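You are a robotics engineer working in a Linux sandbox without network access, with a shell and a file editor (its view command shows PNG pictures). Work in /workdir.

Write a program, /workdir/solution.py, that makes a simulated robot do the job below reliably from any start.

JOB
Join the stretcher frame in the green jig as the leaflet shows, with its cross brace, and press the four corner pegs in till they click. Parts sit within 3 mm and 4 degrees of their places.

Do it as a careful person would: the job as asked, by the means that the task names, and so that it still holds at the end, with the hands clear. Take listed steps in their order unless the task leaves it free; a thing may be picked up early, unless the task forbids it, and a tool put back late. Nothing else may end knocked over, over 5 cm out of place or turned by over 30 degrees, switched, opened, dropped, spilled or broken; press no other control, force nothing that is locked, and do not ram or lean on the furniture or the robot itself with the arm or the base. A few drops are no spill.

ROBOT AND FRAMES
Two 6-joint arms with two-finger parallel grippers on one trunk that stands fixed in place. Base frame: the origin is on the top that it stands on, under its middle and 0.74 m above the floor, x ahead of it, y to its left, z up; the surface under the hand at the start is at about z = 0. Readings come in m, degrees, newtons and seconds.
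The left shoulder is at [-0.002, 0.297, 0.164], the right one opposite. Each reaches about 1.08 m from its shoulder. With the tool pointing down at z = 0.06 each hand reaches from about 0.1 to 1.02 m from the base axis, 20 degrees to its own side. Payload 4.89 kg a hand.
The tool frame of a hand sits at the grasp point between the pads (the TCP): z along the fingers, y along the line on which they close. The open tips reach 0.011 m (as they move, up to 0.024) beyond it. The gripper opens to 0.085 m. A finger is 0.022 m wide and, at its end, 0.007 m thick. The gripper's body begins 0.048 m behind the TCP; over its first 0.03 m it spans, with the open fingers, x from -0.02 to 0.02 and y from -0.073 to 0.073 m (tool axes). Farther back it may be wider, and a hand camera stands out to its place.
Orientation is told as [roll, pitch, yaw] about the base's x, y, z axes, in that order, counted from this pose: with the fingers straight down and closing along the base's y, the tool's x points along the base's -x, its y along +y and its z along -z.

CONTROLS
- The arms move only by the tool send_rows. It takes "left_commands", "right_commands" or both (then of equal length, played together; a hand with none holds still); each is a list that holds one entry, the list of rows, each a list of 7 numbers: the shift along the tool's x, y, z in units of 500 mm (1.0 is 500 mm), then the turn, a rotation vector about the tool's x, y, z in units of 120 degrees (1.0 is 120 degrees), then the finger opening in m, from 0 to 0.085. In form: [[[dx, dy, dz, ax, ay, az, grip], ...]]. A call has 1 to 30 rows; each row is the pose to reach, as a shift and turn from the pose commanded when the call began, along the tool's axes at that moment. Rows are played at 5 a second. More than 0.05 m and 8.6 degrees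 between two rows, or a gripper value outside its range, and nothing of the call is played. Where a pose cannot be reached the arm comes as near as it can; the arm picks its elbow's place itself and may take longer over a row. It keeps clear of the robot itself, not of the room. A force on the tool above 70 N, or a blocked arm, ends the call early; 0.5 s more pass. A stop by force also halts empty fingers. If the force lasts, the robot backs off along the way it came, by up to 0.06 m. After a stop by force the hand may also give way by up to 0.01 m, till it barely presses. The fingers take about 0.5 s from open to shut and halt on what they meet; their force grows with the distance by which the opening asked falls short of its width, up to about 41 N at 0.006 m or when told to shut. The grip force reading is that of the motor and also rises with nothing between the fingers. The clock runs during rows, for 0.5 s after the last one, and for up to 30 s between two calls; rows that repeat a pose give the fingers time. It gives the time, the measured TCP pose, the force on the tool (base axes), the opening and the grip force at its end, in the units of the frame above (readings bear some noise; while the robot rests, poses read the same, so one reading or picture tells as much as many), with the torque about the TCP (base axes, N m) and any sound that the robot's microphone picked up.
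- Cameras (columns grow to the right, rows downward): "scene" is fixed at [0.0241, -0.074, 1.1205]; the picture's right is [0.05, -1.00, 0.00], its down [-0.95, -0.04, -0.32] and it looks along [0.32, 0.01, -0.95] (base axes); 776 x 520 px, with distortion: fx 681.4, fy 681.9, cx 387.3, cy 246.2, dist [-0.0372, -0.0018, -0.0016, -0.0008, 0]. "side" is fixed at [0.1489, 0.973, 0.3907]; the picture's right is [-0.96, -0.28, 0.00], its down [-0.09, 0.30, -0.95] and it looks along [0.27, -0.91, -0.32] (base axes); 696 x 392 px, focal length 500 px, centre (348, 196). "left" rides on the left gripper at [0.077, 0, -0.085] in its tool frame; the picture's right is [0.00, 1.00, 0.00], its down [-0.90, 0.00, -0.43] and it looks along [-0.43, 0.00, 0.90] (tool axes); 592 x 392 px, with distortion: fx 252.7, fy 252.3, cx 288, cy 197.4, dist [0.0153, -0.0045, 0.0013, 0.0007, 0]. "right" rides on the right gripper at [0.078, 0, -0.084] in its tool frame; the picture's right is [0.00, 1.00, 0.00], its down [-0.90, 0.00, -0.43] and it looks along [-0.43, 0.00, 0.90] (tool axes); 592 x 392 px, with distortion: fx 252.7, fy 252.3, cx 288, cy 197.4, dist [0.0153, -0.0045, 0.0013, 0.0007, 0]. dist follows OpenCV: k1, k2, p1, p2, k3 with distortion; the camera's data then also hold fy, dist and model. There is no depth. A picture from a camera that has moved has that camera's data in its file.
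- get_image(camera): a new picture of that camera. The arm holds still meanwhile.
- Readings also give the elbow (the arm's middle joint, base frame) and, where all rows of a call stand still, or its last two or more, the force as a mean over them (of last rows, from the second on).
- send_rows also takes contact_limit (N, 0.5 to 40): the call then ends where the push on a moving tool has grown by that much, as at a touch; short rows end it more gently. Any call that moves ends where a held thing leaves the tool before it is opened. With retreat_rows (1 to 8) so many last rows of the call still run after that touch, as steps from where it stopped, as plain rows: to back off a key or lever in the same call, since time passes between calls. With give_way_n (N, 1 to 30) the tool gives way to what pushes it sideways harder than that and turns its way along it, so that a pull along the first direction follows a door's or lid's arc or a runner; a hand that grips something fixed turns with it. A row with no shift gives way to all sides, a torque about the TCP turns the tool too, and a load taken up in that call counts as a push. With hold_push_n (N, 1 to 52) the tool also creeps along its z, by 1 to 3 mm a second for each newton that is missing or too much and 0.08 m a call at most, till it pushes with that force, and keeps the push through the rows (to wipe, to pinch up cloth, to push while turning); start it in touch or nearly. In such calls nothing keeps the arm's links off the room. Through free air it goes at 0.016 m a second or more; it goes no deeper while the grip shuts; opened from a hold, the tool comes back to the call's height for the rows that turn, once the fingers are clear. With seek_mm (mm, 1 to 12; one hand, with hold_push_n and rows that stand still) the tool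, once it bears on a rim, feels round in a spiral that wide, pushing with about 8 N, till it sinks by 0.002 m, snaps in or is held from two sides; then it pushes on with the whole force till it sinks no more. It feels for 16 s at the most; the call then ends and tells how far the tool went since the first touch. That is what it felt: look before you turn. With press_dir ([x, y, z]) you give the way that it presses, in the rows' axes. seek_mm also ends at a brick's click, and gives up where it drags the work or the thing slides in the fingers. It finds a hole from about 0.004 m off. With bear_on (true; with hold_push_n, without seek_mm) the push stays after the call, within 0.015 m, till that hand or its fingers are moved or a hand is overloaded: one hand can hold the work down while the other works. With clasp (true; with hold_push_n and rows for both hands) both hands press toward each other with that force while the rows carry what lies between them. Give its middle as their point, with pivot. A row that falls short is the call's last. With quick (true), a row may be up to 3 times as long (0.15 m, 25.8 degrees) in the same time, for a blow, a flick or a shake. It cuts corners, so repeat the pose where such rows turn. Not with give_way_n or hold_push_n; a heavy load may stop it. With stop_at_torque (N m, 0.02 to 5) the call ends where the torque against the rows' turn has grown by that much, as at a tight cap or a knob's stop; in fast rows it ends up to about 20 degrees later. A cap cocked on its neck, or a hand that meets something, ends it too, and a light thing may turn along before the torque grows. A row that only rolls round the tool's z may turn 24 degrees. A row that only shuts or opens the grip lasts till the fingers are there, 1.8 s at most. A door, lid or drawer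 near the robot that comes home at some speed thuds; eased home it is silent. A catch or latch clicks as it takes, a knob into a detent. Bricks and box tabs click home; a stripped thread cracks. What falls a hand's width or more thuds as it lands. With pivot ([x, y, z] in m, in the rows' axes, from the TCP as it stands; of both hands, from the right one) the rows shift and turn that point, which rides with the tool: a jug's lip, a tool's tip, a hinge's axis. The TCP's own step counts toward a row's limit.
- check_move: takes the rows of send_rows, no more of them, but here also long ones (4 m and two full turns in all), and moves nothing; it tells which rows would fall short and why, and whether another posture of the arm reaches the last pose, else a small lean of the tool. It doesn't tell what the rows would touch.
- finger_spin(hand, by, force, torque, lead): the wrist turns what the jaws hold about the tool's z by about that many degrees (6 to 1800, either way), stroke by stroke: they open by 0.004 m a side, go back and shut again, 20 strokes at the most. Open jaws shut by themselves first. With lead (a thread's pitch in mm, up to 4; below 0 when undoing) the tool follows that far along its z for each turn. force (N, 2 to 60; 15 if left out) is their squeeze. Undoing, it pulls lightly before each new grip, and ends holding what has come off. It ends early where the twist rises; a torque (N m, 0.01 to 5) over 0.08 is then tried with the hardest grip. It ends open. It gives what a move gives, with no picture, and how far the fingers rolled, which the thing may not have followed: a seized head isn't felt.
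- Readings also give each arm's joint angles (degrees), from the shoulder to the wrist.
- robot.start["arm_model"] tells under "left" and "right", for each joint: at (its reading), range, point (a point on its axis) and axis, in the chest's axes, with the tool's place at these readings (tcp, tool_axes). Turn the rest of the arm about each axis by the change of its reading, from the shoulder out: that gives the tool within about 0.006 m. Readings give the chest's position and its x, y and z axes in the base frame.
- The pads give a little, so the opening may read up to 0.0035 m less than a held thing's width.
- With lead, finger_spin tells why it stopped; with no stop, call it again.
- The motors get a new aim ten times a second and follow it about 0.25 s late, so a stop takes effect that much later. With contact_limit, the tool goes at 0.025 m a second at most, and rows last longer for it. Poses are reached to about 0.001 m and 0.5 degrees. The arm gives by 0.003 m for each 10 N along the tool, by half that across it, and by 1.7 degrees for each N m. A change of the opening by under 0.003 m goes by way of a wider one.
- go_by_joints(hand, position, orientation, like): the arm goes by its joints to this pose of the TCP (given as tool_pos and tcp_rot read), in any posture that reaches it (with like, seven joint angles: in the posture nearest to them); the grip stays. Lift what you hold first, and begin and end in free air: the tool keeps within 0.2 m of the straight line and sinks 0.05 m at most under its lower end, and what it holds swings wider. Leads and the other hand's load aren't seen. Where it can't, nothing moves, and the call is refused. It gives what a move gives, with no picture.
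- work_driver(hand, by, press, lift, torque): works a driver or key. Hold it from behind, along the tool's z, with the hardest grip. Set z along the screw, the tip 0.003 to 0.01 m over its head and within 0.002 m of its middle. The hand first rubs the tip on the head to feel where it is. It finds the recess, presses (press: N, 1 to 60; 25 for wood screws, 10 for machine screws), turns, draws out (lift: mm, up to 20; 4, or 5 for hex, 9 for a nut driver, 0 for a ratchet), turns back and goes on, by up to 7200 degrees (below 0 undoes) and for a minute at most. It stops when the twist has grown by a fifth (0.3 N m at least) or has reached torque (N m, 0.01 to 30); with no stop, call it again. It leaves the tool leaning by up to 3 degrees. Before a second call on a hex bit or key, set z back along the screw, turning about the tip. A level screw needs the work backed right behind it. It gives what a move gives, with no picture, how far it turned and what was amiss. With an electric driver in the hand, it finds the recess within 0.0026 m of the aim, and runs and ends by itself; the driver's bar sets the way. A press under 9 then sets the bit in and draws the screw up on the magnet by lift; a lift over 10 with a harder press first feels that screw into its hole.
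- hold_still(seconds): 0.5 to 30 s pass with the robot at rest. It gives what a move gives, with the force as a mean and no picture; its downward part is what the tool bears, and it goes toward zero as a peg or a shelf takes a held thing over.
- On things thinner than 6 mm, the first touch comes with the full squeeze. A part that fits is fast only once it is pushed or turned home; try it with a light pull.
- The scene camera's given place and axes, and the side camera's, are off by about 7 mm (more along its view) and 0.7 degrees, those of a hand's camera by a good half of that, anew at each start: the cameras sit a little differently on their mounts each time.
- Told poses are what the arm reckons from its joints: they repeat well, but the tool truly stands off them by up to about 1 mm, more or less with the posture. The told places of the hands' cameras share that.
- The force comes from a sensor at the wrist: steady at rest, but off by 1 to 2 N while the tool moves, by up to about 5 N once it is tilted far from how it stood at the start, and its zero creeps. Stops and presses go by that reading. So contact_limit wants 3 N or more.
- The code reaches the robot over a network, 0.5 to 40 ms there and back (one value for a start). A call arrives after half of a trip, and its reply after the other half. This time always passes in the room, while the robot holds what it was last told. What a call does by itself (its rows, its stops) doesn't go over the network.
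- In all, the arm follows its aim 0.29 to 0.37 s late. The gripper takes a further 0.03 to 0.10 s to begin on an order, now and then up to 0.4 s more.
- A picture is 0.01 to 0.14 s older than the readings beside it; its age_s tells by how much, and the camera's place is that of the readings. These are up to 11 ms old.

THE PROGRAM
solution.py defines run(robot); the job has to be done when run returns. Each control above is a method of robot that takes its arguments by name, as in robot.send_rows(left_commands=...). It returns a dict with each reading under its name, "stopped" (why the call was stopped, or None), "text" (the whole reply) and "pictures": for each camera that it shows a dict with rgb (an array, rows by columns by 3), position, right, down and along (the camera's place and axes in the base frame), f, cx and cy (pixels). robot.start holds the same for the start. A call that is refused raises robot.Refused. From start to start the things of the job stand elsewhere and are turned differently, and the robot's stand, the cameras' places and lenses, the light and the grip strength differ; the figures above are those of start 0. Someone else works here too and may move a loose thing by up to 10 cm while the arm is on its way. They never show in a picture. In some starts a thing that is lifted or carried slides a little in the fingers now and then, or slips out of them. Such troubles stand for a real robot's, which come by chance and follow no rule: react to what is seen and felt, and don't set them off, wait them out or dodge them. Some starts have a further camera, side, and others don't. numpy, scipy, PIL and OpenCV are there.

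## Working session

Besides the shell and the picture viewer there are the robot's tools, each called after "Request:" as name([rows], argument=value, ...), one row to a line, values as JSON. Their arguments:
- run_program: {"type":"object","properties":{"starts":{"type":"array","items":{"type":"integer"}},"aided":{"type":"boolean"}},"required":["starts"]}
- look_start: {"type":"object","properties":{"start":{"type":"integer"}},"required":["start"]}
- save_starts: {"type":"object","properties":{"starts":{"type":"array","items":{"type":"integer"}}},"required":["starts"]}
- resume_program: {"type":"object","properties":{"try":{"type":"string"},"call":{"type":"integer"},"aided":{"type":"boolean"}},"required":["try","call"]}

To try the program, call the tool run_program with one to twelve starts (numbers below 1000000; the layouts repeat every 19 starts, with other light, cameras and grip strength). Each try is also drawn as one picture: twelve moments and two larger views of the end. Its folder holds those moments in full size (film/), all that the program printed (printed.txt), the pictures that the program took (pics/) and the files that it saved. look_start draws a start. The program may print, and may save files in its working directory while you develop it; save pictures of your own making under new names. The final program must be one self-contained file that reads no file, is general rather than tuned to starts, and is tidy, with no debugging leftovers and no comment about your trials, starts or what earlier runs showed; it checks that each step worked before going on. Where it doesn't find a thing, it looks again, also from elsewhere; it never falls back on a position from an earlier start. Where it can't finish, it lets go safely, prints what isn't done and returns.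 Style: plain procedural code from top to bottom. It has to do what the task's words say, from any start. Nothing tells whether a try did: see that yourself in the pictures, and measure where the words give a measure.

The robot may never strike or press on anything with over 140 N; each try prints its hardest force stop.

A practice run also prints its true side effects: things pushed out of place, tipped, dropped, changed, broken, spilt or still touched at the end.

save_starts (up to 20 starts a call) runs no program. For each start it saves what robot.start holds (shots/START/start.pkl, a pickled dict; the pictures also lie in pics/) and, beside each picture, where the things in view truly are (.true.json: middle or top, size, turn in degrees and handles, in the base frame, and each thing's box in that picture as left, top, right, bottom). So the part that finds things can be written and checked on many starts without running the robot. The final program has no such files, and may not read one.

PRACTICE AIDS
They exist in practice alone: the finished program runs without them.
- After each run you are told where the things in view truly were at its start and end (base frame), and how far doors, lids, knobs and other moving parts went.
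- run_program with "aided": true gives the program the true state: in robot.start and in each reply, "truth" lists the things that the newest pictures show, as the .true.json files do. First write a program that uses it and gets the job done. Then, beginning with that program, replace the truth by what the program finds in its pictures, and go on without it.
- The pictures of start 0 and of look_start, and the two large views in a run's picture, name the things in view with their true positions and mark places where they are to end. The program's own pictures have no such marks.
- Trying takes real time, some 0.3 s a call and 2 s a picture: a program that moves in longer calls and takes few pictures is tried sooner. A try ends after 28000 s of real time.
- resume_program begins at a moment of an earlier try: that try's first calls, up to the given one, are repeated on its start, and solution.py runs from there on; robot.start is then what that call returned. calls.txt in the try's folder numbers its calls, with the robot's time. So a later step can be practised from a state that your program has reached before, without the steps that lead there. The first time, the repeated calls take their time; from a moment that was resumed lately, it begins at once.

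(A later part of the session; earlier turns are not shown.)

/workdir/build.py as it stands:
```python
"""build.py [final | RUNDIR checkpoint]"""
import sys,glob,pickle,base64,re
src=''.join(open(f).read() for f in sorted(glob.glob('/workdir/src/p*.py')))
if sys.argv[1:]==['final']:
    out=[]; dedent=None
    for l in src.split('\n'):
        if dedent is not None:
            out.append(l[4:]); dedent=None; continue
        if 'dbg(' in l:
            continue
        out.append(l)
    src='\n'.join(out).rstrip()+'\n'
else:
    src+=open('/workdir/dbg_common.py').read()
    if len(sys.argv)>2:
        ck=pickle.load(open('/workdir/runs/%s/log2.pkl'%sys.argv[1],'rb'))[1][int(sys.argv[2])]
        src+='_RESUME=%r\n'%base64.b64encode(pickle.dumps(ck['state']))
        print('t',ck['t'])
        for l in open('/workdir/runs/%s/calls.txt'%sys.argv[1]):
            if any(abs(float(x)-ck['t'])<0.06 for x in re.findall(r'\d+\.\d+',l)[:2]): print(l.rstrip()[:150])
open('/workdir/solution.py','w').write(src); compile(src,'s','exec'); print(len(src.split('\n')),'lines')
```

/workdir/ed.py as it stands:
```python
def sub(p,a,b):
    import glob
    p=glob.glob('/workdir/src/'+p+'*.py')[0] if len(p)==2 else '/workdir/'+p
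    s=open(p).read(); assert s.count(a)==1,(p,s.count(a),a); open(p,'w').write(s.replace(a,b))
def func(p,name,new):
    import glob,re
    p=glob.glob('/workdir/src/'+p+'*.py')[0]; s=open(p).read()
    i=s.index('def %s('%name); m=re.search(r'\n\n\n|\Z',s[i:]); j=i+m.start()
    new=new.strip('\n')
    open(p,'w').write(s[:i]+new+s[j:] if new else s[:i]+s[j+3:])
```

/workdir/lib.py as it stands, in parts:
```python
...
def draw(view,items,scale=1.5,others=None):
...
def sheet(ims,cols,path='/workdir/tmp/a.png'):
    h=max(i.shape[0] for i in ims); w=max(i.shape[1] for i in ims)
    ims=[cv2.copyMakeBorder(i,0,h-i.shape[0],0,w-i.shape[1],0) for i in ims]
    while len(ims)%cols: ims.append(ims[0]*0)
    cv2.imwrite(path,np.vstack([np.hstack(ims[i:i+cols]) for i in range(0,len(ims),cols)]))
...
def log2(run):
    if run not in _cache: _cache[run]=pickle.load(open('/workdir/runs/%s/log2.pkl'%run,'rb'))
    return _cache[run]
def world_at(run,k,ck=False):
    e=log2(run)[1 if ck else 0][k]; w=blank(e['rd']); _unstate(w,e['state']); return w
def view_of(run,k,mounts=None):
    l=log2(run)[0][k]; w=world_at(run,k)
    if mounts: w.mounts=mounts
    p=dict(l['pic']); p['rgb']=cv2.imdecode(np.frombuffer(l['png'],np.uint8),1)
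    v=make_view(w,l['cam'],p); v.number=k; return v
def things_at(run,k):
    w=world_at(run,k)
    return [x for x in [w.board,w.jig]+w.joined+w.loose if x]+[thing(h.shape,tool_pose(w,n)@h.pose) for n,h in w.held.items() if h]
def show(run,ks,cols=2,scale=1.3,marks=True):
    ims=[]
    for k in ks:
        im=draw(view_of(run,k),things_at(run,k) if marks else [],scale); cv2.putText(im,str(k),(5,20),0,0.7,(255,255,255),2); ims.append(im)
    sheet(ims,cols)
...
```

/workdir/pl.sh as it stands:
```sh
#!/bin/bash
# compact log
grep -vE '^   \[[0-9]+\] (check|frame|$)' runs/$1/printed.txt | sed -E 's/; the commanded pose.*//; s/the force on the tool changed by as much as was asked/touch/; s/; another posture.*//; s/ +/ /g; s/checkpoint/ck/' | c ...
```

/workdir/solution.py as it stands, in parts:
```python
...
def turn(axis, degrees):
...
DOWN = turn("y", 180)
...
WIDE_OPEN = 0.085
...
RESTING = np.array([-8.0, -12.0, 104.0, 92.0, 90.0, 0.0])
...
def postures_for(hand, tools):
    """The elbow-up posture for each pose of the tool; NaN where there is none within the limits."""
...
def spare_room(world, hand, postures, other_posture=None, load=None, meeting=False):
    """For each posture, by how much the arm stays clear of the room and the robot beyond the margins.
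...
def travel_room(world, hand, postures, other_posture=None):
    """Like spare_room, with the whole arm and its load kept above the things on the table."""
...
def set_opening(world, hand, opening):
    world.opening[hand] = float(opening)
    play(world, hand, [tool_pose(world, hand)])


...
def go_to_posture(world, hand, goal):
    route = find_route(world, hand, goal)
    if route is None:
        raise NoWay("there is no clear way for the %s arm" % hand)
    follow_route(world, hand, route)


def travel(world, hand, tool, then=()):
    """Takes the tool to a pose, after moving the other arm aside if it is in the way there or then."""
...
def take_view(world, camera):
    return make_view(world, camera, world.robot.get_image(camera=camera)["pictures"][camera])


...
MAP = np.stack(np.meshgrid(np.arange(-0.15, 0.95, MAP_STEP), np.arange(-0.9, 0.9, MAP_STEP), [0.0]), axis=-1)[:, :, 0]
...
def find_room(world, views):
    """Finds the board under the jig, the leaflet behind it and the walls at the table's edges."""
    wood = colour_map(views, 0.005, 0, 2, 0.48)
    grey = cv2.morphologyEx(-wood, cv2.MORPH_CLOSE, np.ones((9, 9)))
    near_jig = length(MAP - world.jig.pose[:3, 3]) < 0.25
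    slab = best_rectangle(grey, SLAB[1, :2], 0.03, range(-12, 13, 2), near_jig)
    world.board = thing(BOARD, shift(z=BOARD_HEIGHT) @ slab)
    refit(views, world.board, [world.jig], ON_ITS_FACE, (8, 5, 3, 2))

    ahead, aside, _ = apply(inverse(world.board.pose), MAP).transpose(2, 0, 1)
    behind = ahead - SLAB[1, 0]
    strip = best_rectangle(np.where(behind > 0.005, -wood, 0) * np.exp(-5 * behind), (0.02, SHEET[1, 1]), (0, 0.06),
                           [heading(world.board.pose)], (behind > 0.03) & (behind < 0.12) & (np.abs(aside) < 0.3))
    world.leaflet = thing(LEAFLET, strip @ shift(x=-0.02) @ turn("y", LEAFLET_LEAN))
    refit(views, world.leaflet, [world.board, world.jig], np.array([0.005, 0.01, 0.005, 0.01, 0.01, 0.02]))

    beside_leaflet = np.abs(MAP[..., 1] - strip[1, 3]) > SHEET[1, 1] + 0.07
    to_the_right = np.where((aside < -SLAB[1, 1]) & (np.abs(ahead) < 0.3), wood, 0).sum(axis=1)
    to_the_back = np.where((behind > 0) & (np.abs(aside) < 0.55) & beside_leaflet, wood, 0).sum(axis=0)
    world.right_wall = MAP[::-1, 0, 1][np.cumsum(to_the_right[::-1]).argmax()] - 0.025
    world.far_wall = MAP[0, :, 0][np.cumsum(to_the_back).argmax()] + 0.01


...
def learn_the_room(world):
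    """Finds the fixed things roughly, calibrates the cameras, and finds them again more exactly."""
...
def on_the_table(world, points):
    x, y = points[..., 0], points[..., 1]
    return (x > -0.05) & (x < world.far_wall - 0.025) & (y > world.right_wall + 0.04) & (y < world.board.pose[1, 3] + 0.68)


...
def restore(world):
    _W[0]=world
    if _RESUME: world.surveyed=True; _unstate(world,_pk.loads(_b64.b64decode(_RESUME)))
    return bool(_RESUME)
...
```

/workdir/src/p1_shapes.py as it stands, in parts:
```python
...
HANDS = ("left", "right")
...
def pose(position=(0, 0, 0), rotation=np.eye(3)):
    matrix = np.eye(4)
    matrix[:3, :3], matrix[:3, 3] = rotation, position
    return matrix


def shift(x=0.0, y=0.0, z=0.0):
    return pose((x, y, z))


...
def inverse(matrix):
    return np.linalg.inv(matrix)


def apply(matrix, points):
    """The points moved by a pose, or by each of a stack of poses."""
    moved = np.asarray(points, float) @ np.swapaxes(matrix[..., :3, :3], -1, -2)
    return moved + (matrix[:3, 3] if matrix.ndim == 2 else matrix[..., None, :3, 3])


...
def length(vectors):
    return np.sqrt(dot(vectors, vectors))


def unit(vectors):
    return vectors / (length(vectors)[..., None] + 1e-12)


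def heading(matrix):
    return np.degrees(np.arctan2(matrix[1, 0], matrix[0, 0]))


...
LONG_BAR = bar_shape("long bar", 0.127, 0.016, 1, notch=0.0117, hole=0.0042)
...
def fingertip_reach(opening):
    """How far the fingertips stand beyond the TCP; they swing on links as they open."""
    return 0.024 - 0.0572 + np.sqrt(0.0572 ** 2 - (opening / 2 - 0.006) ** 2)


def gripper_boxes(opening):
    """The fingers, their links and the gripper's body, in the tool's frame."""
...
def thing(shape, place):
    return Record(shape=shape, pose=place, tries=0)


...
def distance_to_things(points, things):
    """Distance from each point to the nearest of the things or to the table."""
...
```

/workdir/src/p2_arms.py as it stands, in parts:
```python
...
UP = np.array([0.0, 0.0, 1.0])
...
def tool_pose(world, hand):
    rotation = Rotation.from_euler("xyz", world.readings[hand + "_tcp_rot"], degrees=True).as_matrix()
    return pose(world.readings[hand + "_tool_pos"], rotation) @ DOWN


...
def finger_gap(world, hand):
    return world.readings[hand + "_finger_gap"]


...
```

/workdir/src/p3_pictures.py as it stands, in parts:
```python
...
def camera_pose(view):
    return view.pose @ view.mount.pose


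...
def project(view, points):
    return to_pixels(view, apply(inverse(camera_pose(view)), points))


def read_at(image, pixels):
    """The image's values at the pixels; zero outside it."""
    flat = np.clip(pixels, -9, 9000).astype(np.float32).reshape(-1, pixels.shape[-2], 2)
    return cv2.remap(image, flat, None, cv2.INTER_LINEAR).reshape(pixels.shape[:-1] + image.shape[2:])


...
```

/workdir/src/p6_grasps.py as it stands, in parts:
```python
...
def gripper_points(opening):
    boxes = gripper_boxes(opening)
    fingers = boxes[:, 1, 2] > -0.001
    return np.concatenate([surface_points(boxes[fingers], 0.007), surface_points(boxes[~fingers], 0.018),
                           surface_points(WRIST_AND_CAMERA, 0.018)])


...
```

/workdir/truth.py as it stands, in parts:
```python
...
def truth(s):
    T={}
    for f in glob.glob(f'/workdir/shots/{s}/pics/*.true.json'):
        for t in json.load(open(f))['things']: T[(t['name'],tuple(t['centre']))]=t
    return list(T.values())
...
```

View /workdir/tmp/a.png

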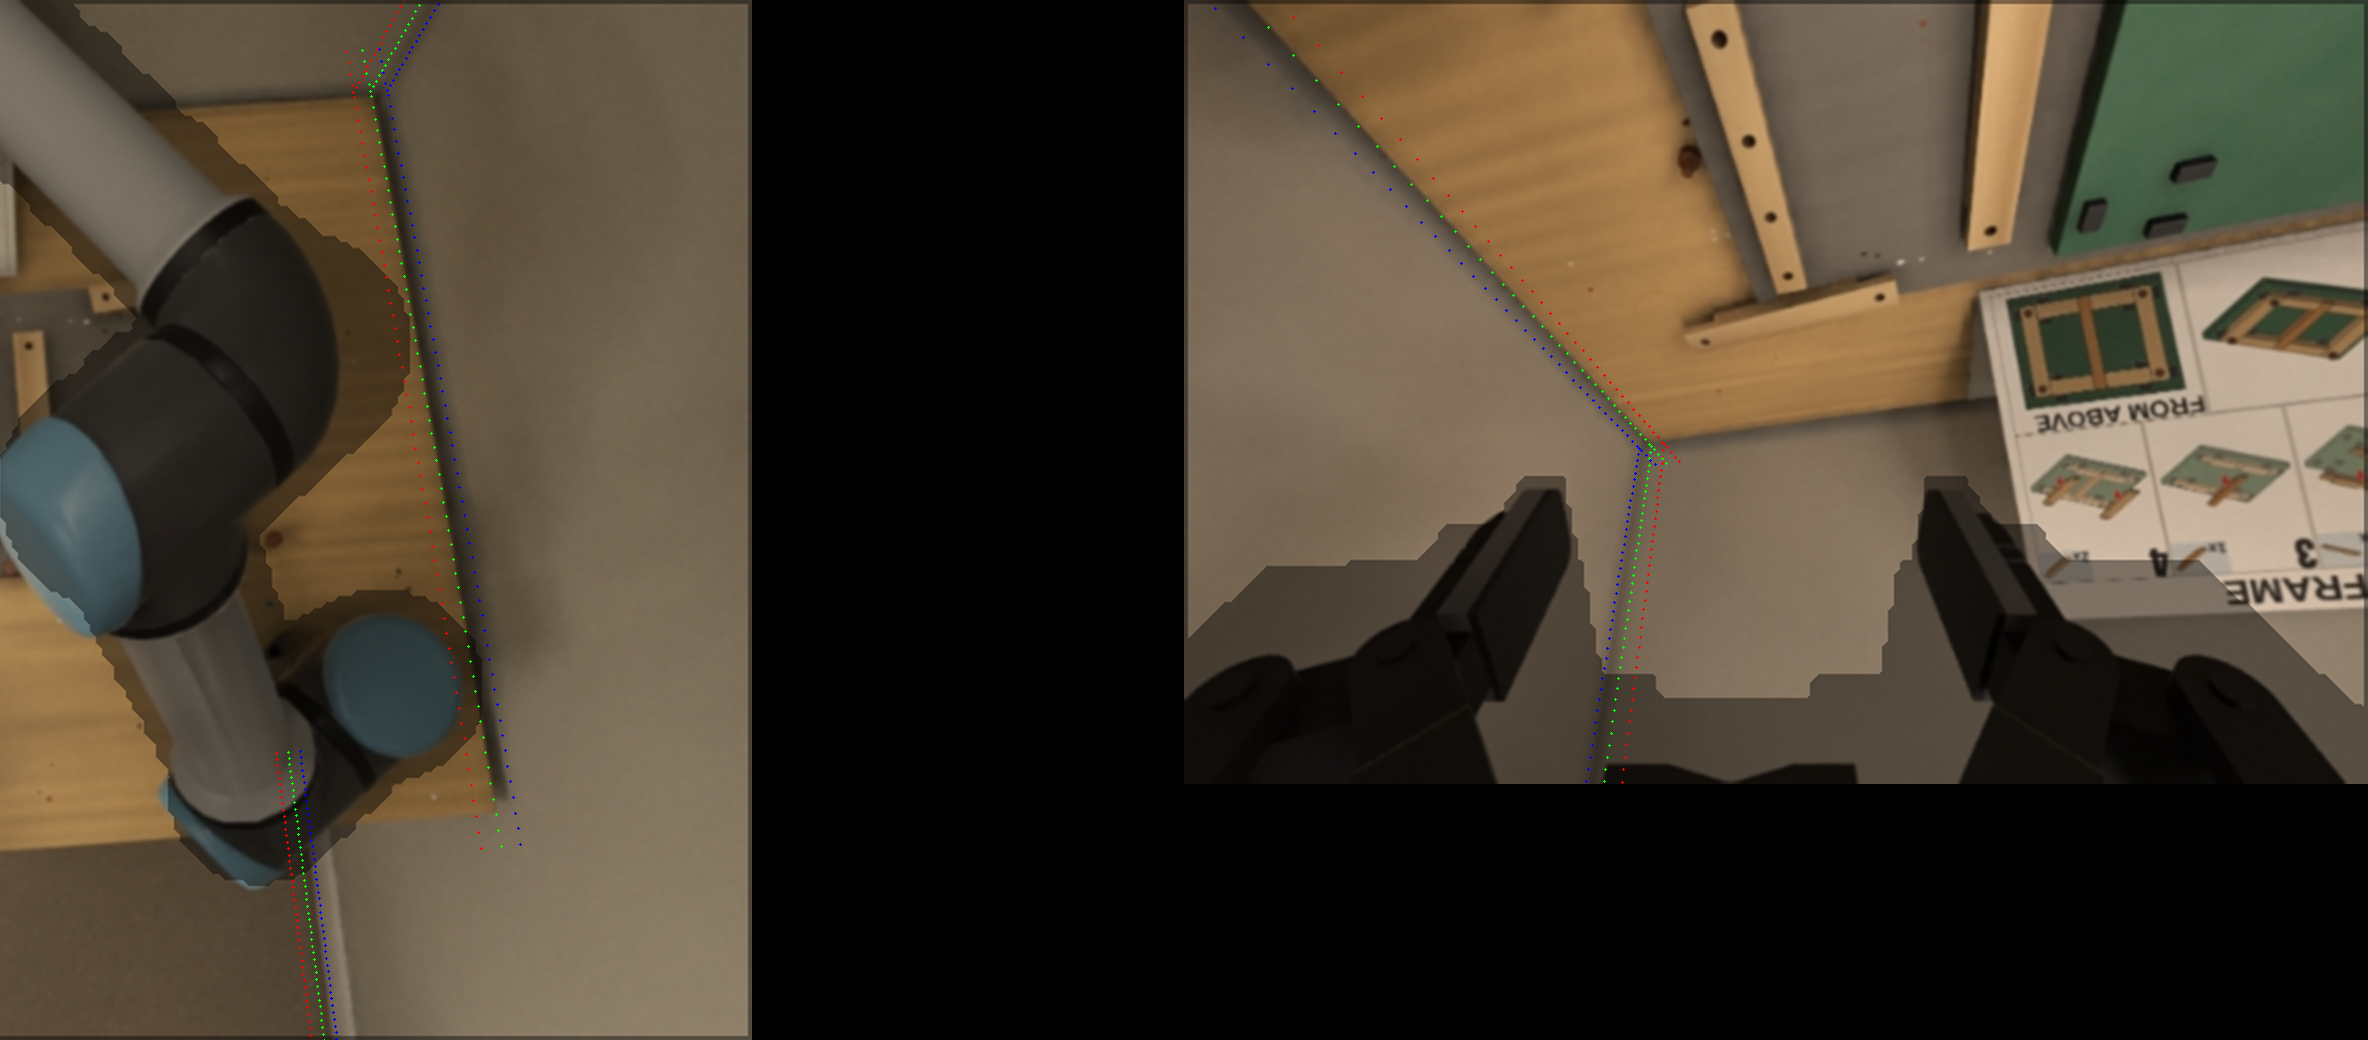

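```bash
cd /workdir && ./pl.sh 013_start3 | head -70; cat > tmp/q.py <<'E'
from lib import *
w=world_at('013_start3',-1,True)
print(w.board.pose, heading(w.board.pose))
for t in TR.truth(3): print(t['name'],t['centre'],t['yaw'],t['tilt'])
for p in w.loose: print(p.shape.name,p.pose[:3,3],heading(p.pose))
E
python tmp/q.py
```

```text
== ck 0 t 0.0 cpu 0 pics 0 joined 0 loose 0 {}
 [115] found short bar [ 0.3919 -0.1573 0.023 ] [-0. -0. 1.] 0.88
 [115] found long bar [0.359 0.3678 0.023 ] [-0. 0. 1.] 0.98
 [115] found short bar [ 0.1939 -0.3191 0.009 ] [-0. -0. 1.] 0.89
 [115] found cross brace [0.2828 0.455 0.023 ] [-0. 0. 1.] 0.94
 [115] found peg [ 0.4589 -0.0791 0.03 ] [-0. -0. 1.] 0.92
 [115] found peg [ 0.3397 -0.3492 0.0074] [1. 0. 0.] 0.93
 [115] found peg [ 0.5448 -0.2413 0.016 ] [ 0. -0. 1.] 0.94
 [115] found peg [ 0.4361 -0.2402 0.03 ] [-0. -0. 1.] 0.82
 [115] found long bar [0.3499 0.5243 0.009 ] [-0. 0. 1.] 0.84
== ck 1 t 114.9 cpu 15 pics 20 joined 0 loose 9 {}
 [142] pick long bar [0.359 0.3683 0.023 ] [-0. 0. 1.] fit 0.92 left cost 1.0 0.046
 [149] hover 0.97 94 mm [-0.4 0.2 0. ] deg [-0. -0. -0.]
Setback: the left hand was stopped: stopped in row 4 (left hand): touch
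== ck 2 t 155.7 cpu 19 pics 23 joined 0 loose 9 {}
 [171] forgot long bar [0.3594 0.3681 0.023 ] 0.12 111
 [171] pick long bar [0.35 0.5243 0.009 ] [ 0. -0. 1.] fit 0.84 left cost 3.2 0.038
 [178] hover 0.93 94 mm [ 0. -0.2 -0. ] deg [ 0. -0. -0.1]
Setback: the left hand was stopped: stopped in row 6 (left hand): touch
== ck 3 t 185.8 cpu 23 pics 26 joined 0 loose 8 {}
 [203] found long bar [0.3234 0.3264 0.023 ] [0. 0. 1.] 0.95
 [203] searched for long bar [0.3594 0.3681 0.023 ] found
== ck 4 t 202.7 cpu 24 pics 28 joined 0 loose 9 {}
 [219] pick long bar [0.3235 0.3269 0.023 ] [0. 0. 1.] fit 0.95 right cost 1.4 0.046
 [236] hover 0.94 94 mm [-1. -0.3 -0. ] deg [ 0. 0. -0.1]
== ck 5 t 247.0 cpu 28 pics 31 joined 0 loose 8 {'right': 'long bar'}
 [247] held 31 [0.9 0.82 0.63 0.82] 39 mm [-0.3 1. 0.5] deg [-0.1 -0.5 -0.1]
 [247] place right [0. 0.0856 0.009 ] cost 0.3 0.046 [[ 52. 17. 116. 132. 90. -38.]]
 [253] held 32 [0.97 0.89 0.72 0.89] 39 mm [ 0.2 -0.1 -0.5] deg [-0. 0.5 0. ]
 [253] correction mm [-0.3 1.1 0.4] deg [-0.2 -0.5 0.2]
 [263] lowered [0.1 0.5 2. ] [-0.7, -0.3, 0.7] [-0.18, -0.11, 0.02] stopped in row 9 ( None
== ck 6 t 282.2 cpu 29 pics 35 joined 1 loose 8 {}
 [300] pick long bar [0.3499 0.5242 0.009 ] [0. 0. 1.] fit 0.89 left cost 3.3 0.038
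 [309] hover 0.93 94 mm [ 0. 0.1 -0. ] deg [ 0. -0. -0.1]
Setback: the left hand was stopped: stopped in row 6 (left hand): touch
== ck 7 t 317.1 cpu 32 pics 38 joined 1 loose 8 {}
 [335] pick long bar [0.3502 0.5242 0.009 ] [0. 0. 1.] fit 0.91 left cost 3.2 0.038
 [341] hover 0.94 94 mm [-0.3 0. 0. ] deg [-0. -0. -0.1]
Setback: the left hand was stopped: stopped in row 6 (left hand): touch
== ck 8 t 348.4 cpu 35 pics 41 joined 1 loose 8 {}
 [366] pick long bar [0.3501 0.5241 0.009 ] [0. 0. 1.] fit 0.88 left cost 3.3 0.038
 [372] hover 0.94 94 mm [-0.2 0.1 -0. ] deg [ 0. -0. -0.1]
Setback: the left hand was stopped: stopped in row 6 (left hand): touch
== ck 9 t 379.7 cpu 38 pics 44 joined 1 loose 8 {}
 [397] pick long bar [0.3502 0.5242 0.009 ] [0. 0. 1.] fit 0.90 left cost 3.3 0.038
 [404] hover 0.94 94 mm [-0.4 -0.1 0. ] deg [-0. -0. -0.1]
Setback: the left hand was stopped: stopped in row 6 (left hand): touch
== ck 10 t 411.2 cpu 41 pics 47 joined 1 loose 8 {}
 [429] pick long bar [0.3502 0.5244 0.009 ] [0. 0. 1.] fit 0.90 left cost 3.2 0.038
 [435] hover 0.94 94 mm [-0.2 -0.2 0. ] deg [-0. -0. -0.2]
Setback: the left hand was stopped: stopped in row 6 (left hand): touch
== ck 11 t 442.8 cpu 44 pics 50 joined 1 loose 8 {}
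 [461] pick long bar [0.3502 0.5244 0.009 ] [0. 0. 1.] fit 0.91 left cost 3.2 0.038
 [467] hover 0.92 94 mm [-0. -0. -0.] deg [ 0. -0. -0.1]
Setback: the left hand was stopped: stopped in row 6 (left hand): touch
== ck 12 t 474.3 cpu 47 pics 53 joined 1 loose 8 {}
 [491] pick long bar [0.3502 0.5243 0.009 ] [0. 0. 1.] fit 0.90 left cost 3.2 0.038
 [497] hover 0.95 94 mm [-0.3 -0.1 0. ] deg [-0. -0. -0.1]
Setback: the left hand was stopped: stopped in row 6 (left hand): touch
== ck 13 t 505.1 cpu 50 pics 56 joined 1 loose 8 {}
 [522] pick long bar [0.3501 0.5243 0.009 ] [0. 0. 1.] fit 0.91 left cost 3.2 0.038
 [528] hover 0.93 94 mm [-0.2 -0. 0. ] deg [-0. -0. -0.1]
Setback: the left hand was stopped: stopped in row 6 (left hand): touch
== ck 14 t 535.8 cpu 53 pics 59 joined 1 loose 8 {}
 [554] pick long bar [0.3503 0.5242 0.009 ] [0. 0. 1.] fit 0.90 left cost 3.2 0.038
 [560] hover 0.93 94 mm [-0.3 0.2 -0. ] deg [-0. -0. -0.1]
Setback: the left hand was stopped: stopped in row 6 (left hand): touch
== ck 15 t 567.5 cpu 56 pics 62 joined 1 loose 8 {}
 [584] pick long bar [0.3503 0.5244 0.009 ] [0. 0. 1.] fit 0.90 left cost 3.2 0.038
 [591] hover 0.94 94 mm [-0.4 -0.1 -0. ] deg [ 0. -0. -0.1]
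[[ 1.     -0.0001  0.      0.359 ]
 [ 0.0001  1.      0.      0.0976]
 [ 0.      0.      1.      0.014 ]
 [ 0.      0.      0.      1.    ]] 0.008296332273954406
stretcher jig [0.359, 0.098, 0.028] -90.0 0
long stretcher bar [0.35, 0.524, 0.009] 176.0 0
short stretcher bar [0.392, -0.157, 0.023] 8.0 0
long stretcher bar [0.359, 0.368, 0.023] 0.0 0
short stretcher bar [0.194, -0.319, 0.009] -15.0 0
cross brace [0.283, 0.455, 0.023] -169.0 0
corner peg [0.545, -0.241, 0.014] 42.0 0
corner peg [0.459, -0.079, 0.028] -155.0 0
corner peg [0.342, -0.347, 0.008] -60.0 90
corner peg [0.436, -0.24, 0.028] -108.0 0
short bar [ 0.3919 -0.1573  0.023 ] 8.151978606911
short bar [ 0.1939 -0.3191  0.009 ] 165.46626181761107
cross brace [0.2828 0.455  0.023 ] 10.640982461109603
peg [ 0.4589 -0.0791  0.03  ] 0.6539629810080146
peg [ 0.3397 -0.3492  0.0074] 27.519900517837666
peg [ 0.5448 -0.2413  0.016 ] 2.999981935899329
peg [ 0.4361 -0.2402  0.03  ] 3.947338027984315
long bar [0.35   0.5243 0.009 ] -4.448321521191894
```

```bash
cd /workdir && cat > tmp/q.py <<'E'
from lib import *
for ck in (2,3,7,8,9):
    w=world_at('013_start3',ck,True)
    t=tool_pose(w,'left'); p=min([p for p in w.loose if p.shape is LONG_BAR],key=lambda p:length(p.pose[:3,3]-t[:3,3]))
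    print(ck,t[:3,3],w.readings['left_tcp_rot'],w.readings['left_ft_force'],w.readings['left_moment'],w.readings['left_finger_gap'],'rel',(inverse(p.pose)@t)[:3,3], 'tipz',t[2,3]-fingertip_reach(0.038))
    pts=apply(t,gripper_points(0.038)); d=distance_to_things(pts,[w.board]); print('  ',d.min(),pts[d.argmin()],gripper_points(0.038)[d.argmin()])
    for q in w.loose: 
        d=distance_to_things(pts+UP,[thing(q.shape,shift(z=1)@q.pose)]); 
        if d.min()<0.02: print('    ',q.shape.name,d.min(),gripper_points(0.038)[d.argmin()])
show('013_start3',[36,37,38,41],2,1.5)
E
python tmp/q.py
```

```text
2 [0.3947 0.3674 0.0533] [0.2, -0.1, 179.7] [-0.2, 0.6, 1.3] [-0.07, -0.06, 0.01] 0.0465 rel [-0.0353  0.0007  0.0303] tipz 0.030796858257365764
   0.016685328894594065 [0.4058 0.3938 0.0307] [ 0.011  -0.0265  0.0225]
     long bar 0.0021739014118722505 [ 0.011  -0.019   0.0225]
3 [0.3144 0.5278 0.0309] [-0.1, 0.5, -4.8] [1.1, 0.6, 1.0] [-0.06, 0.09, 0.01] 0.0381 rel [-0.0357  0.0009  0.0219] tipz 0.008396858257365764
   0.0028922463654651454 [0.3229 0.5004 0.0083] [-0.011  -0.0265  0.0225]
     cross brace 0.012485870670508468 [-0.02   -0.049  -0.0135]
     long bar 0.002069395716930114 [ 0.011  -0.019   0.0162]
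7 [0.3156 0.5272 0.0309] [-0.3, 0.2, -4.2] [0.1, 1.2, 0.9] [-0.14, -0.04, 0.02] 0.0381 rel [-0.0344  0.0003  0.0219] tipz 0.008396858257365764
   0.00229631749063125 [0.3245 0.4999 0.0085] [-0.011  -0.0265  0.0225]
     cross brace 0.01266390444370031 [-0.02   -0.049  -0.0135]
     long bar 0.0027488414880383477 [-0.011  -0.019   0.0162]
8 [0.3153 0.5276 0.0311] [0.0, 0.3, -4.4] [-0.7, 0.7, 0.4] [-0.08, -0.13, 0.04] 0.0381 rel [-0.0347  0.0006  0.0221] tipz 0.008596858257365763
   0.0027855014796361877 [0.3241 0.5003 0.0085] [-0.011  -0.0265  0.0225]
     cross brace 0.012617627854589038 [-0.02   -0.049  -0.0135]
     long bar 0.0023791568998431517 [-0.011  -0.019   0.0162]
9 [0.3151 0.5274 0.031 ] [0.2, 0.2, -4.4] [-0.1, 1.2, 1.3] [-0.14, -0.06, 0.02] 0.0381 rel [-0.035   0.0004  0.022 ] tipz 0.008496858257365764
   0.002661009184947827 [0.324  0.5002 0.0084] [-0.011  -0.0265  0.0225]
     cross brace 0.01235698372281153 [-0.02   -0.049  -0.0135]
     long bar 0.00250836207794726 [-0.011  -0.019   0.0225]
```

```bash
cd /workdir && cat > tmp/q.py <<'E'
from lib import *
import os
best=[]
for run in sorted(os.listdir('runs')):
    if not os.path.exists('runs/%s/log2.pkl'%run): continue
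    try: L=log2(run)[0]
    except Exception as e: continue
    for k,l in enumerate(L):
        try: w=world_at(run,k)
        except Exception: continue
        if l['cam'] not in w.mounts: continue
        cam=(tool_pose(w,l['cam']) if l['cam'] in HANDS else np.eye(4))@w.mounts[l['cam']].pose
        for h in HANDS:
            if h==l['cam']: continue
            t=tool_pose(w,h); loc=apply(inverse(cam),t[:3,3]); s=unit(t[:3,3]-cam[:3,3])
            if loc[2]>0.05 and abs(loc[0])<loc[2] and abs(loc[1])<0.7*loc[2] and length(loc)<0.45: best.append((round(abs(s@t[:3,1]),2),round(abs(s@t[:3,0]),2),round(length(loc),2),run,k,h))
for b in sorted(best,key=lambda b:-b[1]+b[2])[:14]: print(b)
E
python tmp/q.py
```

```text
(np.float64(0.09), np.float64(0.99), np.float64(0.27), '011_start0', 38, 'left')
(np.float64(0.21), np.float64(0.97), np.float64(0.28), '013_start12', 18, 'left')
(np.float64(0.39), np.float64(0.9), np.float64(0.25), '011_start0', 37, 'right')
(np.float64(0.05), np.float64(0.92), np.float64(0.31), '011_start0', 27, 'left')
(np.float64(0.15), np.float64(0.92), np.float64(0.32), '011_start0', 21, 'right')
(np.float64(0.53), np.float64(0.85), np.float64(0.26), '013_start12', 85, 'left')
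(np.float64(0.54), np.float64(0.84), np.float64(0.26), '011_start0', 63, 'right')
(np.float64(0.54), np.float64(0.84), np.float64(0.26), '012_start0', 20, 'right')
(np.float64(0.53), np.float64(0.84), np.float64(0.26), '013_start12', 78, 'left')
(np.float64(0.0), np.float64(0.76), np.float64(0.19), '012_start0', 8, 'right')
(np.float64(0.69), np.float64(0.71), np.float64(0.19), '011_start0', 52, 'left')
(np.float64(0.48), np.float64(0.69), np.float64(0.2), '011_start0', 50, 'right')
(np.float64(0.0), np.float64(0.68), np.float64(0.24), '012_start0', 7, 'right')
(np.float64(0.26), np.float64(0.72), np.float64(0.34), '013_start12', 109, 'left')
```

```bash
cd /workdir && python - <<'E'
from ed import *
sub('p4',"world.right_wall = MAP[::-1, 0, 1][np.cumsum(to_the_right[::-1]).argmax()] - 0.025","world.right_wall = MAP[::-1, 0, 1][np.cumsum(to_the_right[::-1]).argmax()] - 0.008")
sub('p5',"(y > world.right_wall + 0.04)","(y > world.right_wall + 0.02)")
E
python build.py && cp solution.py tmp/dev_backup.py && cat >> solution.py <<'E'

def _run(robot):
    world = Record(robot=robot, readings=robot.start, opening=dict.fromkeys(HANDS, WIDE_OPEN),
                   held=dict.fromkeys(HANDS), heard="", mounts={}, joined=[], loose=[], lost=[], surveyed=False)
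    restore(world)
    learn_the_room(world)
    go_to_posture(world,'right',RESTING)
    for spin in (0,90):
        best=None
        for yaw in range(0,360,15):
          for x in (0.3,0.35,0.4):
            left=shift(x,0.1,0.2)@turn('z',yaw)@DOWN
            for side in (1,-1):
              for roll in range(0,360,30):
                for el in (0,15,30):
                  d=(left@turn('z',spin))[:3,0]*side*np.cos(np.radians(el))+UP*np.sin(np.radians(el))
                  if spin==0 and side==1: continue
                  zc=-d; xc=unit(np.cross(zc,UP)); cam=pose(left[:3,3]+d*0.17,np.transpose([xc,np.cross(zc,xc),zc]))@turn('z',roll)@turn('x',-14)
                  right=cam@inverse(world.mounts['right'].pose)
                  ql,qr=postures_for('left',left)[0],postures_for('right',right)[0]
                  if np.isnan(ql).any() or np.isnan(qr).any(): continue
                  s=min(spare_room(world,'left',ql,qr)[0],travel_room(world,'right',qr,ql)[0],0.01)-el*0.0003
                  if best is None or s>best[0]: best=s,left,right,el
        print(best[0],best[3])
        go_to_posture(world,'right',RESTING)
        travel(world,'left',best[1]); travel(world,'right',best[2])
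        for o in (0.038,0.022,0.0):
            set_opening(world,'left',o); print(take_view(world,'right').number,o)
E
```

```text
1932 lines
```

Request:
run_program(starts=[0])

```text
start 0: the program ran to its end; ended at 114 s after 63 calls; force stops 0; side effects: none; picture: runs/014_start0/film.png
truly, at the start (base frame, m): stretcher jig middle [0.359, 0.048, 0.028], turned -90.0 degrees; long stretcher bar middle [0.359, 0.25, 0.023], turned 0.0 degrees; short stretcher bar middle [0.337, -0.227, 0.023], turned -158.0 degrees; long stretcher bar middle [0.292, 0.309, 0.023], turned 178.0 degrees; short stretcher bar middle [0.451, -0.409, 0.009], turned 165.0 degrees; cross brace middle [0.428, 0.478, 0.011], turned -6.0 degrees; corner peg middle [0.536, -0.336, 0.014], turned -52.0 degrees; corner peg middle [0.174, -0.255, 0.014], turned -154.0 degrees; corner peg middle [0.171, -0.176, 0.014], turned -147.0 degrees; corner peg middle [0.306, -0.393, 0.014], turned -133.0 degrees; stretcher leaflet middle [0.632, 0.051, 0.133], turned -91.0 degrees; stretcher work board middle [0.359, 0.048, 0.016], turned -90.0 degrees
truly, at the end (base frame, m): stretcher jig middle [0.359, 0.048, 0.028], turned -90.0 degrees; long stretcher bar middle [0.359, 0.25, 0.023], turned 0.0 degrees; short stretcher bar middle [0.337, -0.227, 0.023], turned -158.0 degrees; long stretcher bar middle [0.292, 0.309, 0.023], turned 178.0 degrees; short stretcher bar middle [0.451, -0.409, 0.009], turned 165.0 degrees; cross brace middle [0.428, 0.478, 0.011], turned -6.0 degrees; corner peg middle [0.536, -0.336, 0.014], turned -52.0 degrees; corner peg middle [0.174, -0.255, 0.014], turned -154.0 degrees; corner peg middle [0.171, -0.176, 0.014],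 turned -147.0 degrees; corner peg middle [0.306, -0.393, 0.014], turned -133.0 degrees; stretcher work board middle [0.359, 0.048, 0.016], turned -90.0 degrees; stretcher leaflet middle [0.632, 0.051, 0.133], turned -91.0 degrees
0.009140742626009956 0
13 0.038
14 0.022
15 0.0
0.006681355592805853 0
16 0.038
17 0.022
18 0.0
real 139 {'check_move': (16, 15), 'send_rows': (32, 87), 'get_image': (15, 20)} 20:53:56
cpu 16.758740391 pics 19
```

```bash
cd /workdir && cat > tmp/q.py <<'E'
from lib import *
import lib
run='014_start0'; ims=[]
for k in range(13,19):
    w=world_at(run,k); v=view_of(run,k); t=tool_pose(w,'left'); g=finger_gap(w,'left')
    l=log2(run)[0][k]; rgb=cv2.imdecode(np.frombuffer(l['png'],np.uint8),1)[:,:,::-1]
    s=4000; a,z=np.meshgrid(np.arange(-0.075,0.075,1/s),np.arange(-0.075,0.035,1/s))
    side=np.sign(apply(inverse(t),camera_pose(v)[:3,3]))
    ax=1 if k<16 else 0
    P=np.zeros(a.shape+(3,)); P[...,ax]=a; P[...,2]=z; P[...,1-ax]=(0.008*side[0] if ax==1 else (g/2+0.012)*side[1])
    im=read_at(rgb.astype(np.float32),project(v,apply(t,P))); im=(255*(im/255)**0.6).astype(np.uint8).copy()
    for lo,hi in gripper_boxes(g):
        cv2.rectangle(im,(int((lo[ax]+0.075)*s),int((lo[2]+0.075)*s)),(int((hi[ax]+0.075)*s),int((hi[2]+0.075)*s)),(0,0,255),1)
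    ims.append(im)
sheet(ims,3)
E
python tmp/q.py
```

```text
(no output)
```

View /workdir/tmp/a.png

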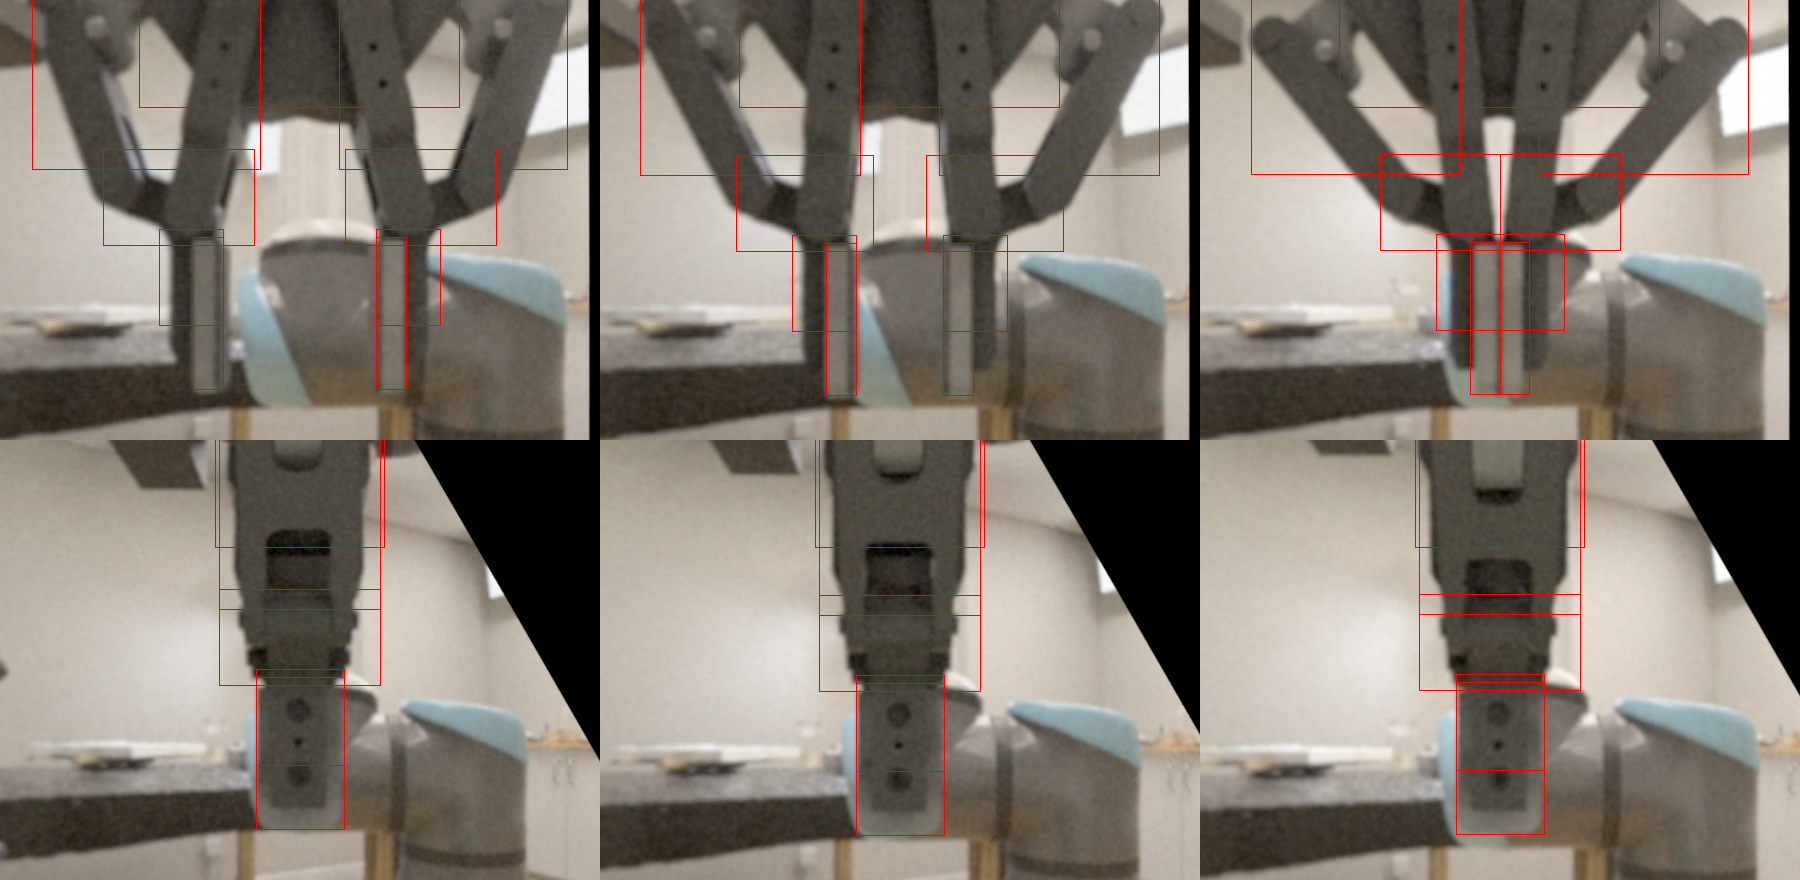

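```bash
cd /workdir && ./pl.sh 013_start12 150 | grep -v DISAGREES | tail -75
```

```text
Setback: there is no clear way for the right arm.
== ck 19 t 657.0 cpu 60 pics 72 joined 5 loose 3 {'right': 'peg'}
 [659] put down at [ 0.4592 -0.2521 0.025 ] [-0. -0. -1.]
== ck 20 t 671.6 cpu 60 pics 72 joined 5 loose 4 {}
 [682] pick peg [ 0.2764 -0.3551 0.03 ] [-0. 0. 1.] fit 0.88 left cost 1.1 0.03
 [700] hover 0.87 34 mm [-0.6 -0.3 -0. ] deg [ 0. -0. 0.]
== ck 21 t 710.2 cpu 65 pics 75 joined 5 loose 3 {'left': 'peg'}
 [710] held 75 [0.83 0.59 0.49 0.6 ] 16 mm [-0.3 -0.5 0.3] deg [ 0.4 -0.4 -0. ]
 [710] place left [ 0.111 -0.0855 0.018 ] cost 0.0 0.03 [[ 30. 16. 114. 129. 90. 1.]]
 [717] held 76 [0.74 0.63 0.67 0.49] 24 mm [ 0.1 -0. 0.3] deg [ 0. -0.1 -0. ]
 [717] correction mm [ 1.1 0.2 -0.9] deg [-0.1 0.1 -0.3]
 [727] lowered [-0. -0.8 3. ] [0.2, -0.8, -1.5] [0.02, 0.0, 0.01] stopped in row 9 ( None
 [738] lowered [ 0.9 -0.7 7.9] [-0.1, 0.3, 1.0] [-0.02, 0.01, -0.01] stopped in row 10 snap
== ck 22 t 748.9 cpu 67 pics 79 joined 6 loose 3 {}
 [759] forgot peg [ 0.459 -0.252 0.0216] 0.01 52
 [759] found peg [ 0.445 -0.2517 0.025 ] [-0. -0. -1.] 0.93
 [759] pick peg [ 0.4059 -0.3711 0.03 ] [-0. 0. 1.] fit 0.89 right cost 0.0 0.03
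 [768] hover 0.86 36 mm [ 0.2 0.1 -0. ] deg [ 0. -0. -0.]
== ck 23 t 778.4 cpu 71 pics 82 joined 6 loose 2 {'right': 'peg'}
 [778] held 82 [0.93 0.64 0.61 0.63] 21 mm [0. 0. 0.4] deg [ 0.4 -0.4 0.2]
 [778] place right [-0.111 -0.0855 0.018 ] cost 0.0 0.03 [[ 15. 6. 127. 133. 90. -0.]]
 [783] held 83 [0.76 0.63 0.53 0.54] 25 mm [0. 0.1 0.3] deg [-0. -0.1 0. ]
 [783] correction mm [ 0.3 0.2 -0.8] deg [0.2 0. 0.1]
 [793] lowered [0.3 0.3 2.9] [-0.4, 0.6, -0.4] [-0.05, -0.11, 0.0] stopped in row 8 ( None
 [804] lowered [ 0.4 -0.1 8.3] [-0.7, 0.2, 2.0] [-0.04, -0.08, 0.01] stopped in row 9 ( snap
== ck 24 t 811.8 cpu 72 pics 86 joined 7 loose 2 {}
 [812] searched for peg [ 0.459 -0.252 0.0216] found
== ck 25 t 811.8 cpu 72 pics 86 joined 7 loose 2 {}
 [828] pick peg [ 0.4449 -0.2522 0.025 ] [-0. 0. -1.] fit 0.92 right cost 0.0 0.022
 [842] hover 0.92 34 mm [-0. 0.1 0. ] deg [ 0. -0. -0.]
== ck 26 t 852.7 cpu 76 pics 89 joined 7 loose 1 {'right': 'peg'}
 [853] held 89 [0.79 0.66 0.5 0.39] 10 mm [-0.3 0.1 0. ] deg [-0.1 -0.2 0.2]
 [853] meet [0.3796 0.0187 0.3134] [[ 22. -15. 137. 175. 55. -35.]] [[ 8. 36. 98. -15. 34. 24.]]
 [875] held 90 [0.58 0.58 0.56 0.56] 6 mm [ 0.7 -0. 0.2] deg [ 0. -0. -0.]
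 [875] taker sees 0.00 0 mm [0. 0. 0.] deg [0. 0. 0.]
 [878] taker sees 1.00 6 mm [ 0.2 -0.6 -0.4] deg [0.1 0.1 0. ]
 [882] forces [-4.2, -3.9, 2.8] [-1.1, 1.4, -0.3]
== ck 27 t 894.7 cpu 77 pics 93 joined 7 loose 1 {'left': 'peg'}
 [895] held 93 [0.98 0.48 0.63 0.46] 25 mm [-0.8 -0. 0.1] deg [ 0.1 -0.5 0. ]
 [895] place left [0.111 0.0855 0.018 ] cost 0.0 0.03 [[ 43. 3. 129. 132. 90. -2.]]
Setback: there is no clear way for the left arm.
== ck 28 t 905.8 cpu 78 pics 94 joined 7 loose 1 {'left': 'peg'}
 [908] held 94 [0.98 0.54 0.66 0.5 ] 24 mm [-0.1 -0. 0.2] deg [ 0. -0.4 -0. ]
 [908] place left [0.111 0.0855 0.018 ] cost 0.0 0.03 [[ 43. 3. 129. 132. 90. -2.]]
Setback: there is no clear way for the left arm.
== ck 29 t 926.3 cpu 79 pics 95 joined 7 loose 1 {'left': 'peg'}
 [928] held 95 [0.99 0.65 0.56 0.66] 23 mm [-0.1 -0. 0.3] deg [ 0. -0.3 -0. ]
 [928] place left [0.111 0.0855 0.018 ] cost 0.0 0.03 [[ 43. 4. 129. 131. 90. -2.]]
Setback: there is no clear way for the left arm.
== ck 30 t 945.2 cpu 80 pics 96 joined 7 loose 1 {'left': 'peg'}
 [947] put down at [0.3092 0.1479 0.03 ] [0. 0. 1.]
== ck 31 t 962.0 cpu 81 pics 96 joined 7 loose 2 {}
 [986] pick peg [ 0.3266 -0.4751 0.016 ] [ 0. -0. 1.] fit 0.89 right cost 0.8 0.03
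 [1004] hover 0.85 36 mm [ 0.4 0.3 -0. ] deg [ 0. -0. -0.]
== ck 32 t 1014.7 cpu 84 pics 99 joined 7 loose 1 {'right': 'peg'}
 [1015] held 99 [1.01 0.61 0.7 0.56] 22 mm [-0. 0.1 0.4] deg [ 0.2 -0.4 -0. ]
 [1015] place right [-0.111 0.0855 0.018 ] cost 0.0 0.03 [[ 24. -15. 145. 130. 90. -6.]]
 [1020] held 100 [0.83 0.57 0.54 0.56] 26 mm [ 0.1 -0. 0.2] deg [ 0. -0. 0.]
 [1020] correction mm [ 0.5 0.3 -0.4] deg [ 0.2 -0. 0.2]
 [1030] lowered [ 0.4 -0.1 3.4] [0.3, 1.9, -0.6] [-0.16, -0.05, 0.02] stopped in row 9 ( None
 [1042] lowered [ 0.5 -0.1 8.1] [0.5, 1.7, 1.6] [-0.2, -0.04, 0.01] stopped in row 9 ( snap
== ck 33 t 1054.6 cpu 85 pics 103 joined 8 loose 1 {}
 [1067] pick peg [0.3091 0.1484 0.03 ] [-0. -0. 1.] fit 0.86 left cost 0.0 0.03
 [1079] hover 0.80 34 mm [-0.1 -0.1 -0. ] deg [-0. -0. 0.]
== ck 34 t 1089.2 cpu 88 pics 106 joined 8 loose 0 {'left': 'peg'}
 [1089] held 106 [0.91 0.69 0.64 0.62] 29 mm [-0.1 -0.2 0.3] deg [ 0.4 -0.3 -0.1]
 [1089] place left [0.111 0.0855 0.018 ] cost 0.0 0.03 [[ 43. 3. 129. 132. 90. -2.]]
 [1093] held 107 [0.83 0.61 0.58 0.56] 24 mm [0.1 0. 0.2] deg [-0. -0. -0.]
 [1093] correction mm [-0.1 -0.5 0.4] deg [ 0.1 -0.1 0.3]
 [1103] lowered [ 0.4 -0.6 3.4] [0.0, -1.5, -1.1] [0.09, -0.06, 0.01] stopped in row 9 ( None
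 [1114] lowered [-0.3 0.6 7.8] [-0.7, -1.0, 1.0] [0.13, -0.05, -0.02] stopped in row 9 ( snap
== ck 35 t 1126.1 cpu 90 pics 110 joined 9 loose 0 {}
The frame is joined, and its four pegs are pressed home.
real 1396 {'check_move': (200, 108), 'send_rows': (423, 1084), 'get_image': (106, 104), 'hold_still': (7, 11)} 20:25:42
cpu 89.627307535 pics 110
```

```bash
cd /workdir && ./pl.sh 013_start12 150 | grep -v DISAGREES | tail -95 | head -21; python - <<'E'
from lib import *
run='013_start12'; ims=[]
for k in (69,70,71,89,90,91,92,93):
    v=view_of(run,k); T=things_at(run,k); im=draw(v,T[-1:],4,[])
    c=(project(v,T[-1].pose[:3,3])*4).astype(int); c=np.clip(c,220,None)
    im=im[c[1]-220:c[1]+220,c[0]-220:c[0]+220].copy(); im=(255*(im/255)**0.7).astype(np.uint8); cv2.putText(im,'%d %s'%(k,v.camera),(5,20),0,0.7,(255,255,255),2); ims.append(im)
sheet(ims,4)
E
```

```text
 [525] correction mm [-0.3 -0.3 -0.3] deg [-0.1 0.1 -0.1]
 [535] lowered [ 0.5 0.1 -0.9] [-0.9, 0.1, 1.3] [-0.05, 0.07, 0.02] None None
== ck 15 t 550.0 cpu 47 pics 63 joined 5 loose 4 {}
 [562] pick peg [ 0.1441 -0.1279 0.011 ] [ 0. 0. -1.] fit 0.97 right cost 0.2 0.022
 [570] hover 0.94 32 mm [0.3 0.3 0. ] deg [ 0. -0. -0.]
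== ck 16 t 580.6 cpu 52 pics 66 joined 5 loose 3 {'right': 'peg'}
 [581] held 66 [0.71 0.43 0.58 0.68] 16 mm [-0.4 -0.4 0. ] deg [ 0.2 -0.2 -0. ]
 [581] meet [0.3796 0.0187 0.3134] [[ 22. -15. 137. 176. 55. -35.]] [[ 8. 36. 98. -15. 34. 24.]]
 [601] held 67 [0.58 0.56 0.59 0.58] 6 mm [-9.5 -0. 11.9] deg [ 0. -23.8 0. ]
 [601] taker sees 0.00 2 mm [-0. 0. 0.] deg [0. 0. 0.]
 [605] taker sees 0.00 0 mm [0. 0. 0.] deg [0. 0. 0.]
 [609] grip gap 0.0 0.016
Setback: the fingers did not get the peg.
== ck 17 t 615.3 cpu 55 pics 70 joined 5 loose 3 {'right': 'peg'}
 [617] held 70 [0.8 0. 0. 0.6] 6 mm [-0.1 -0.1 -0. ] deg [0. 0.2 0. ]
 [617] meet [ 0.2937 -0.0957 0.252 ] [[-10. 21. 126. 21. 33. 93.]] [[ 54. 1. 136. 196. 94. 27.]]
Setback: there is no clear way for the right arm.
== ck 18 t 635.1 cpu 57 pics 71 joined 5 loose 3 {'right': 'peg'}
 [637] held 71 [0.69 0.43 0.44 0.68] 9 mm [-0.1 0.1 -0. ] deg [-0. 0.1 -0. ]
 [637] meet [ 0.2937 -0.0957 0.252 ] [[-10. 21. 126. 20. 33. 93.]] [[ 54. 1. 136. 196. 94. 27.]]
Setback: there is no clear way for the right arm.
```

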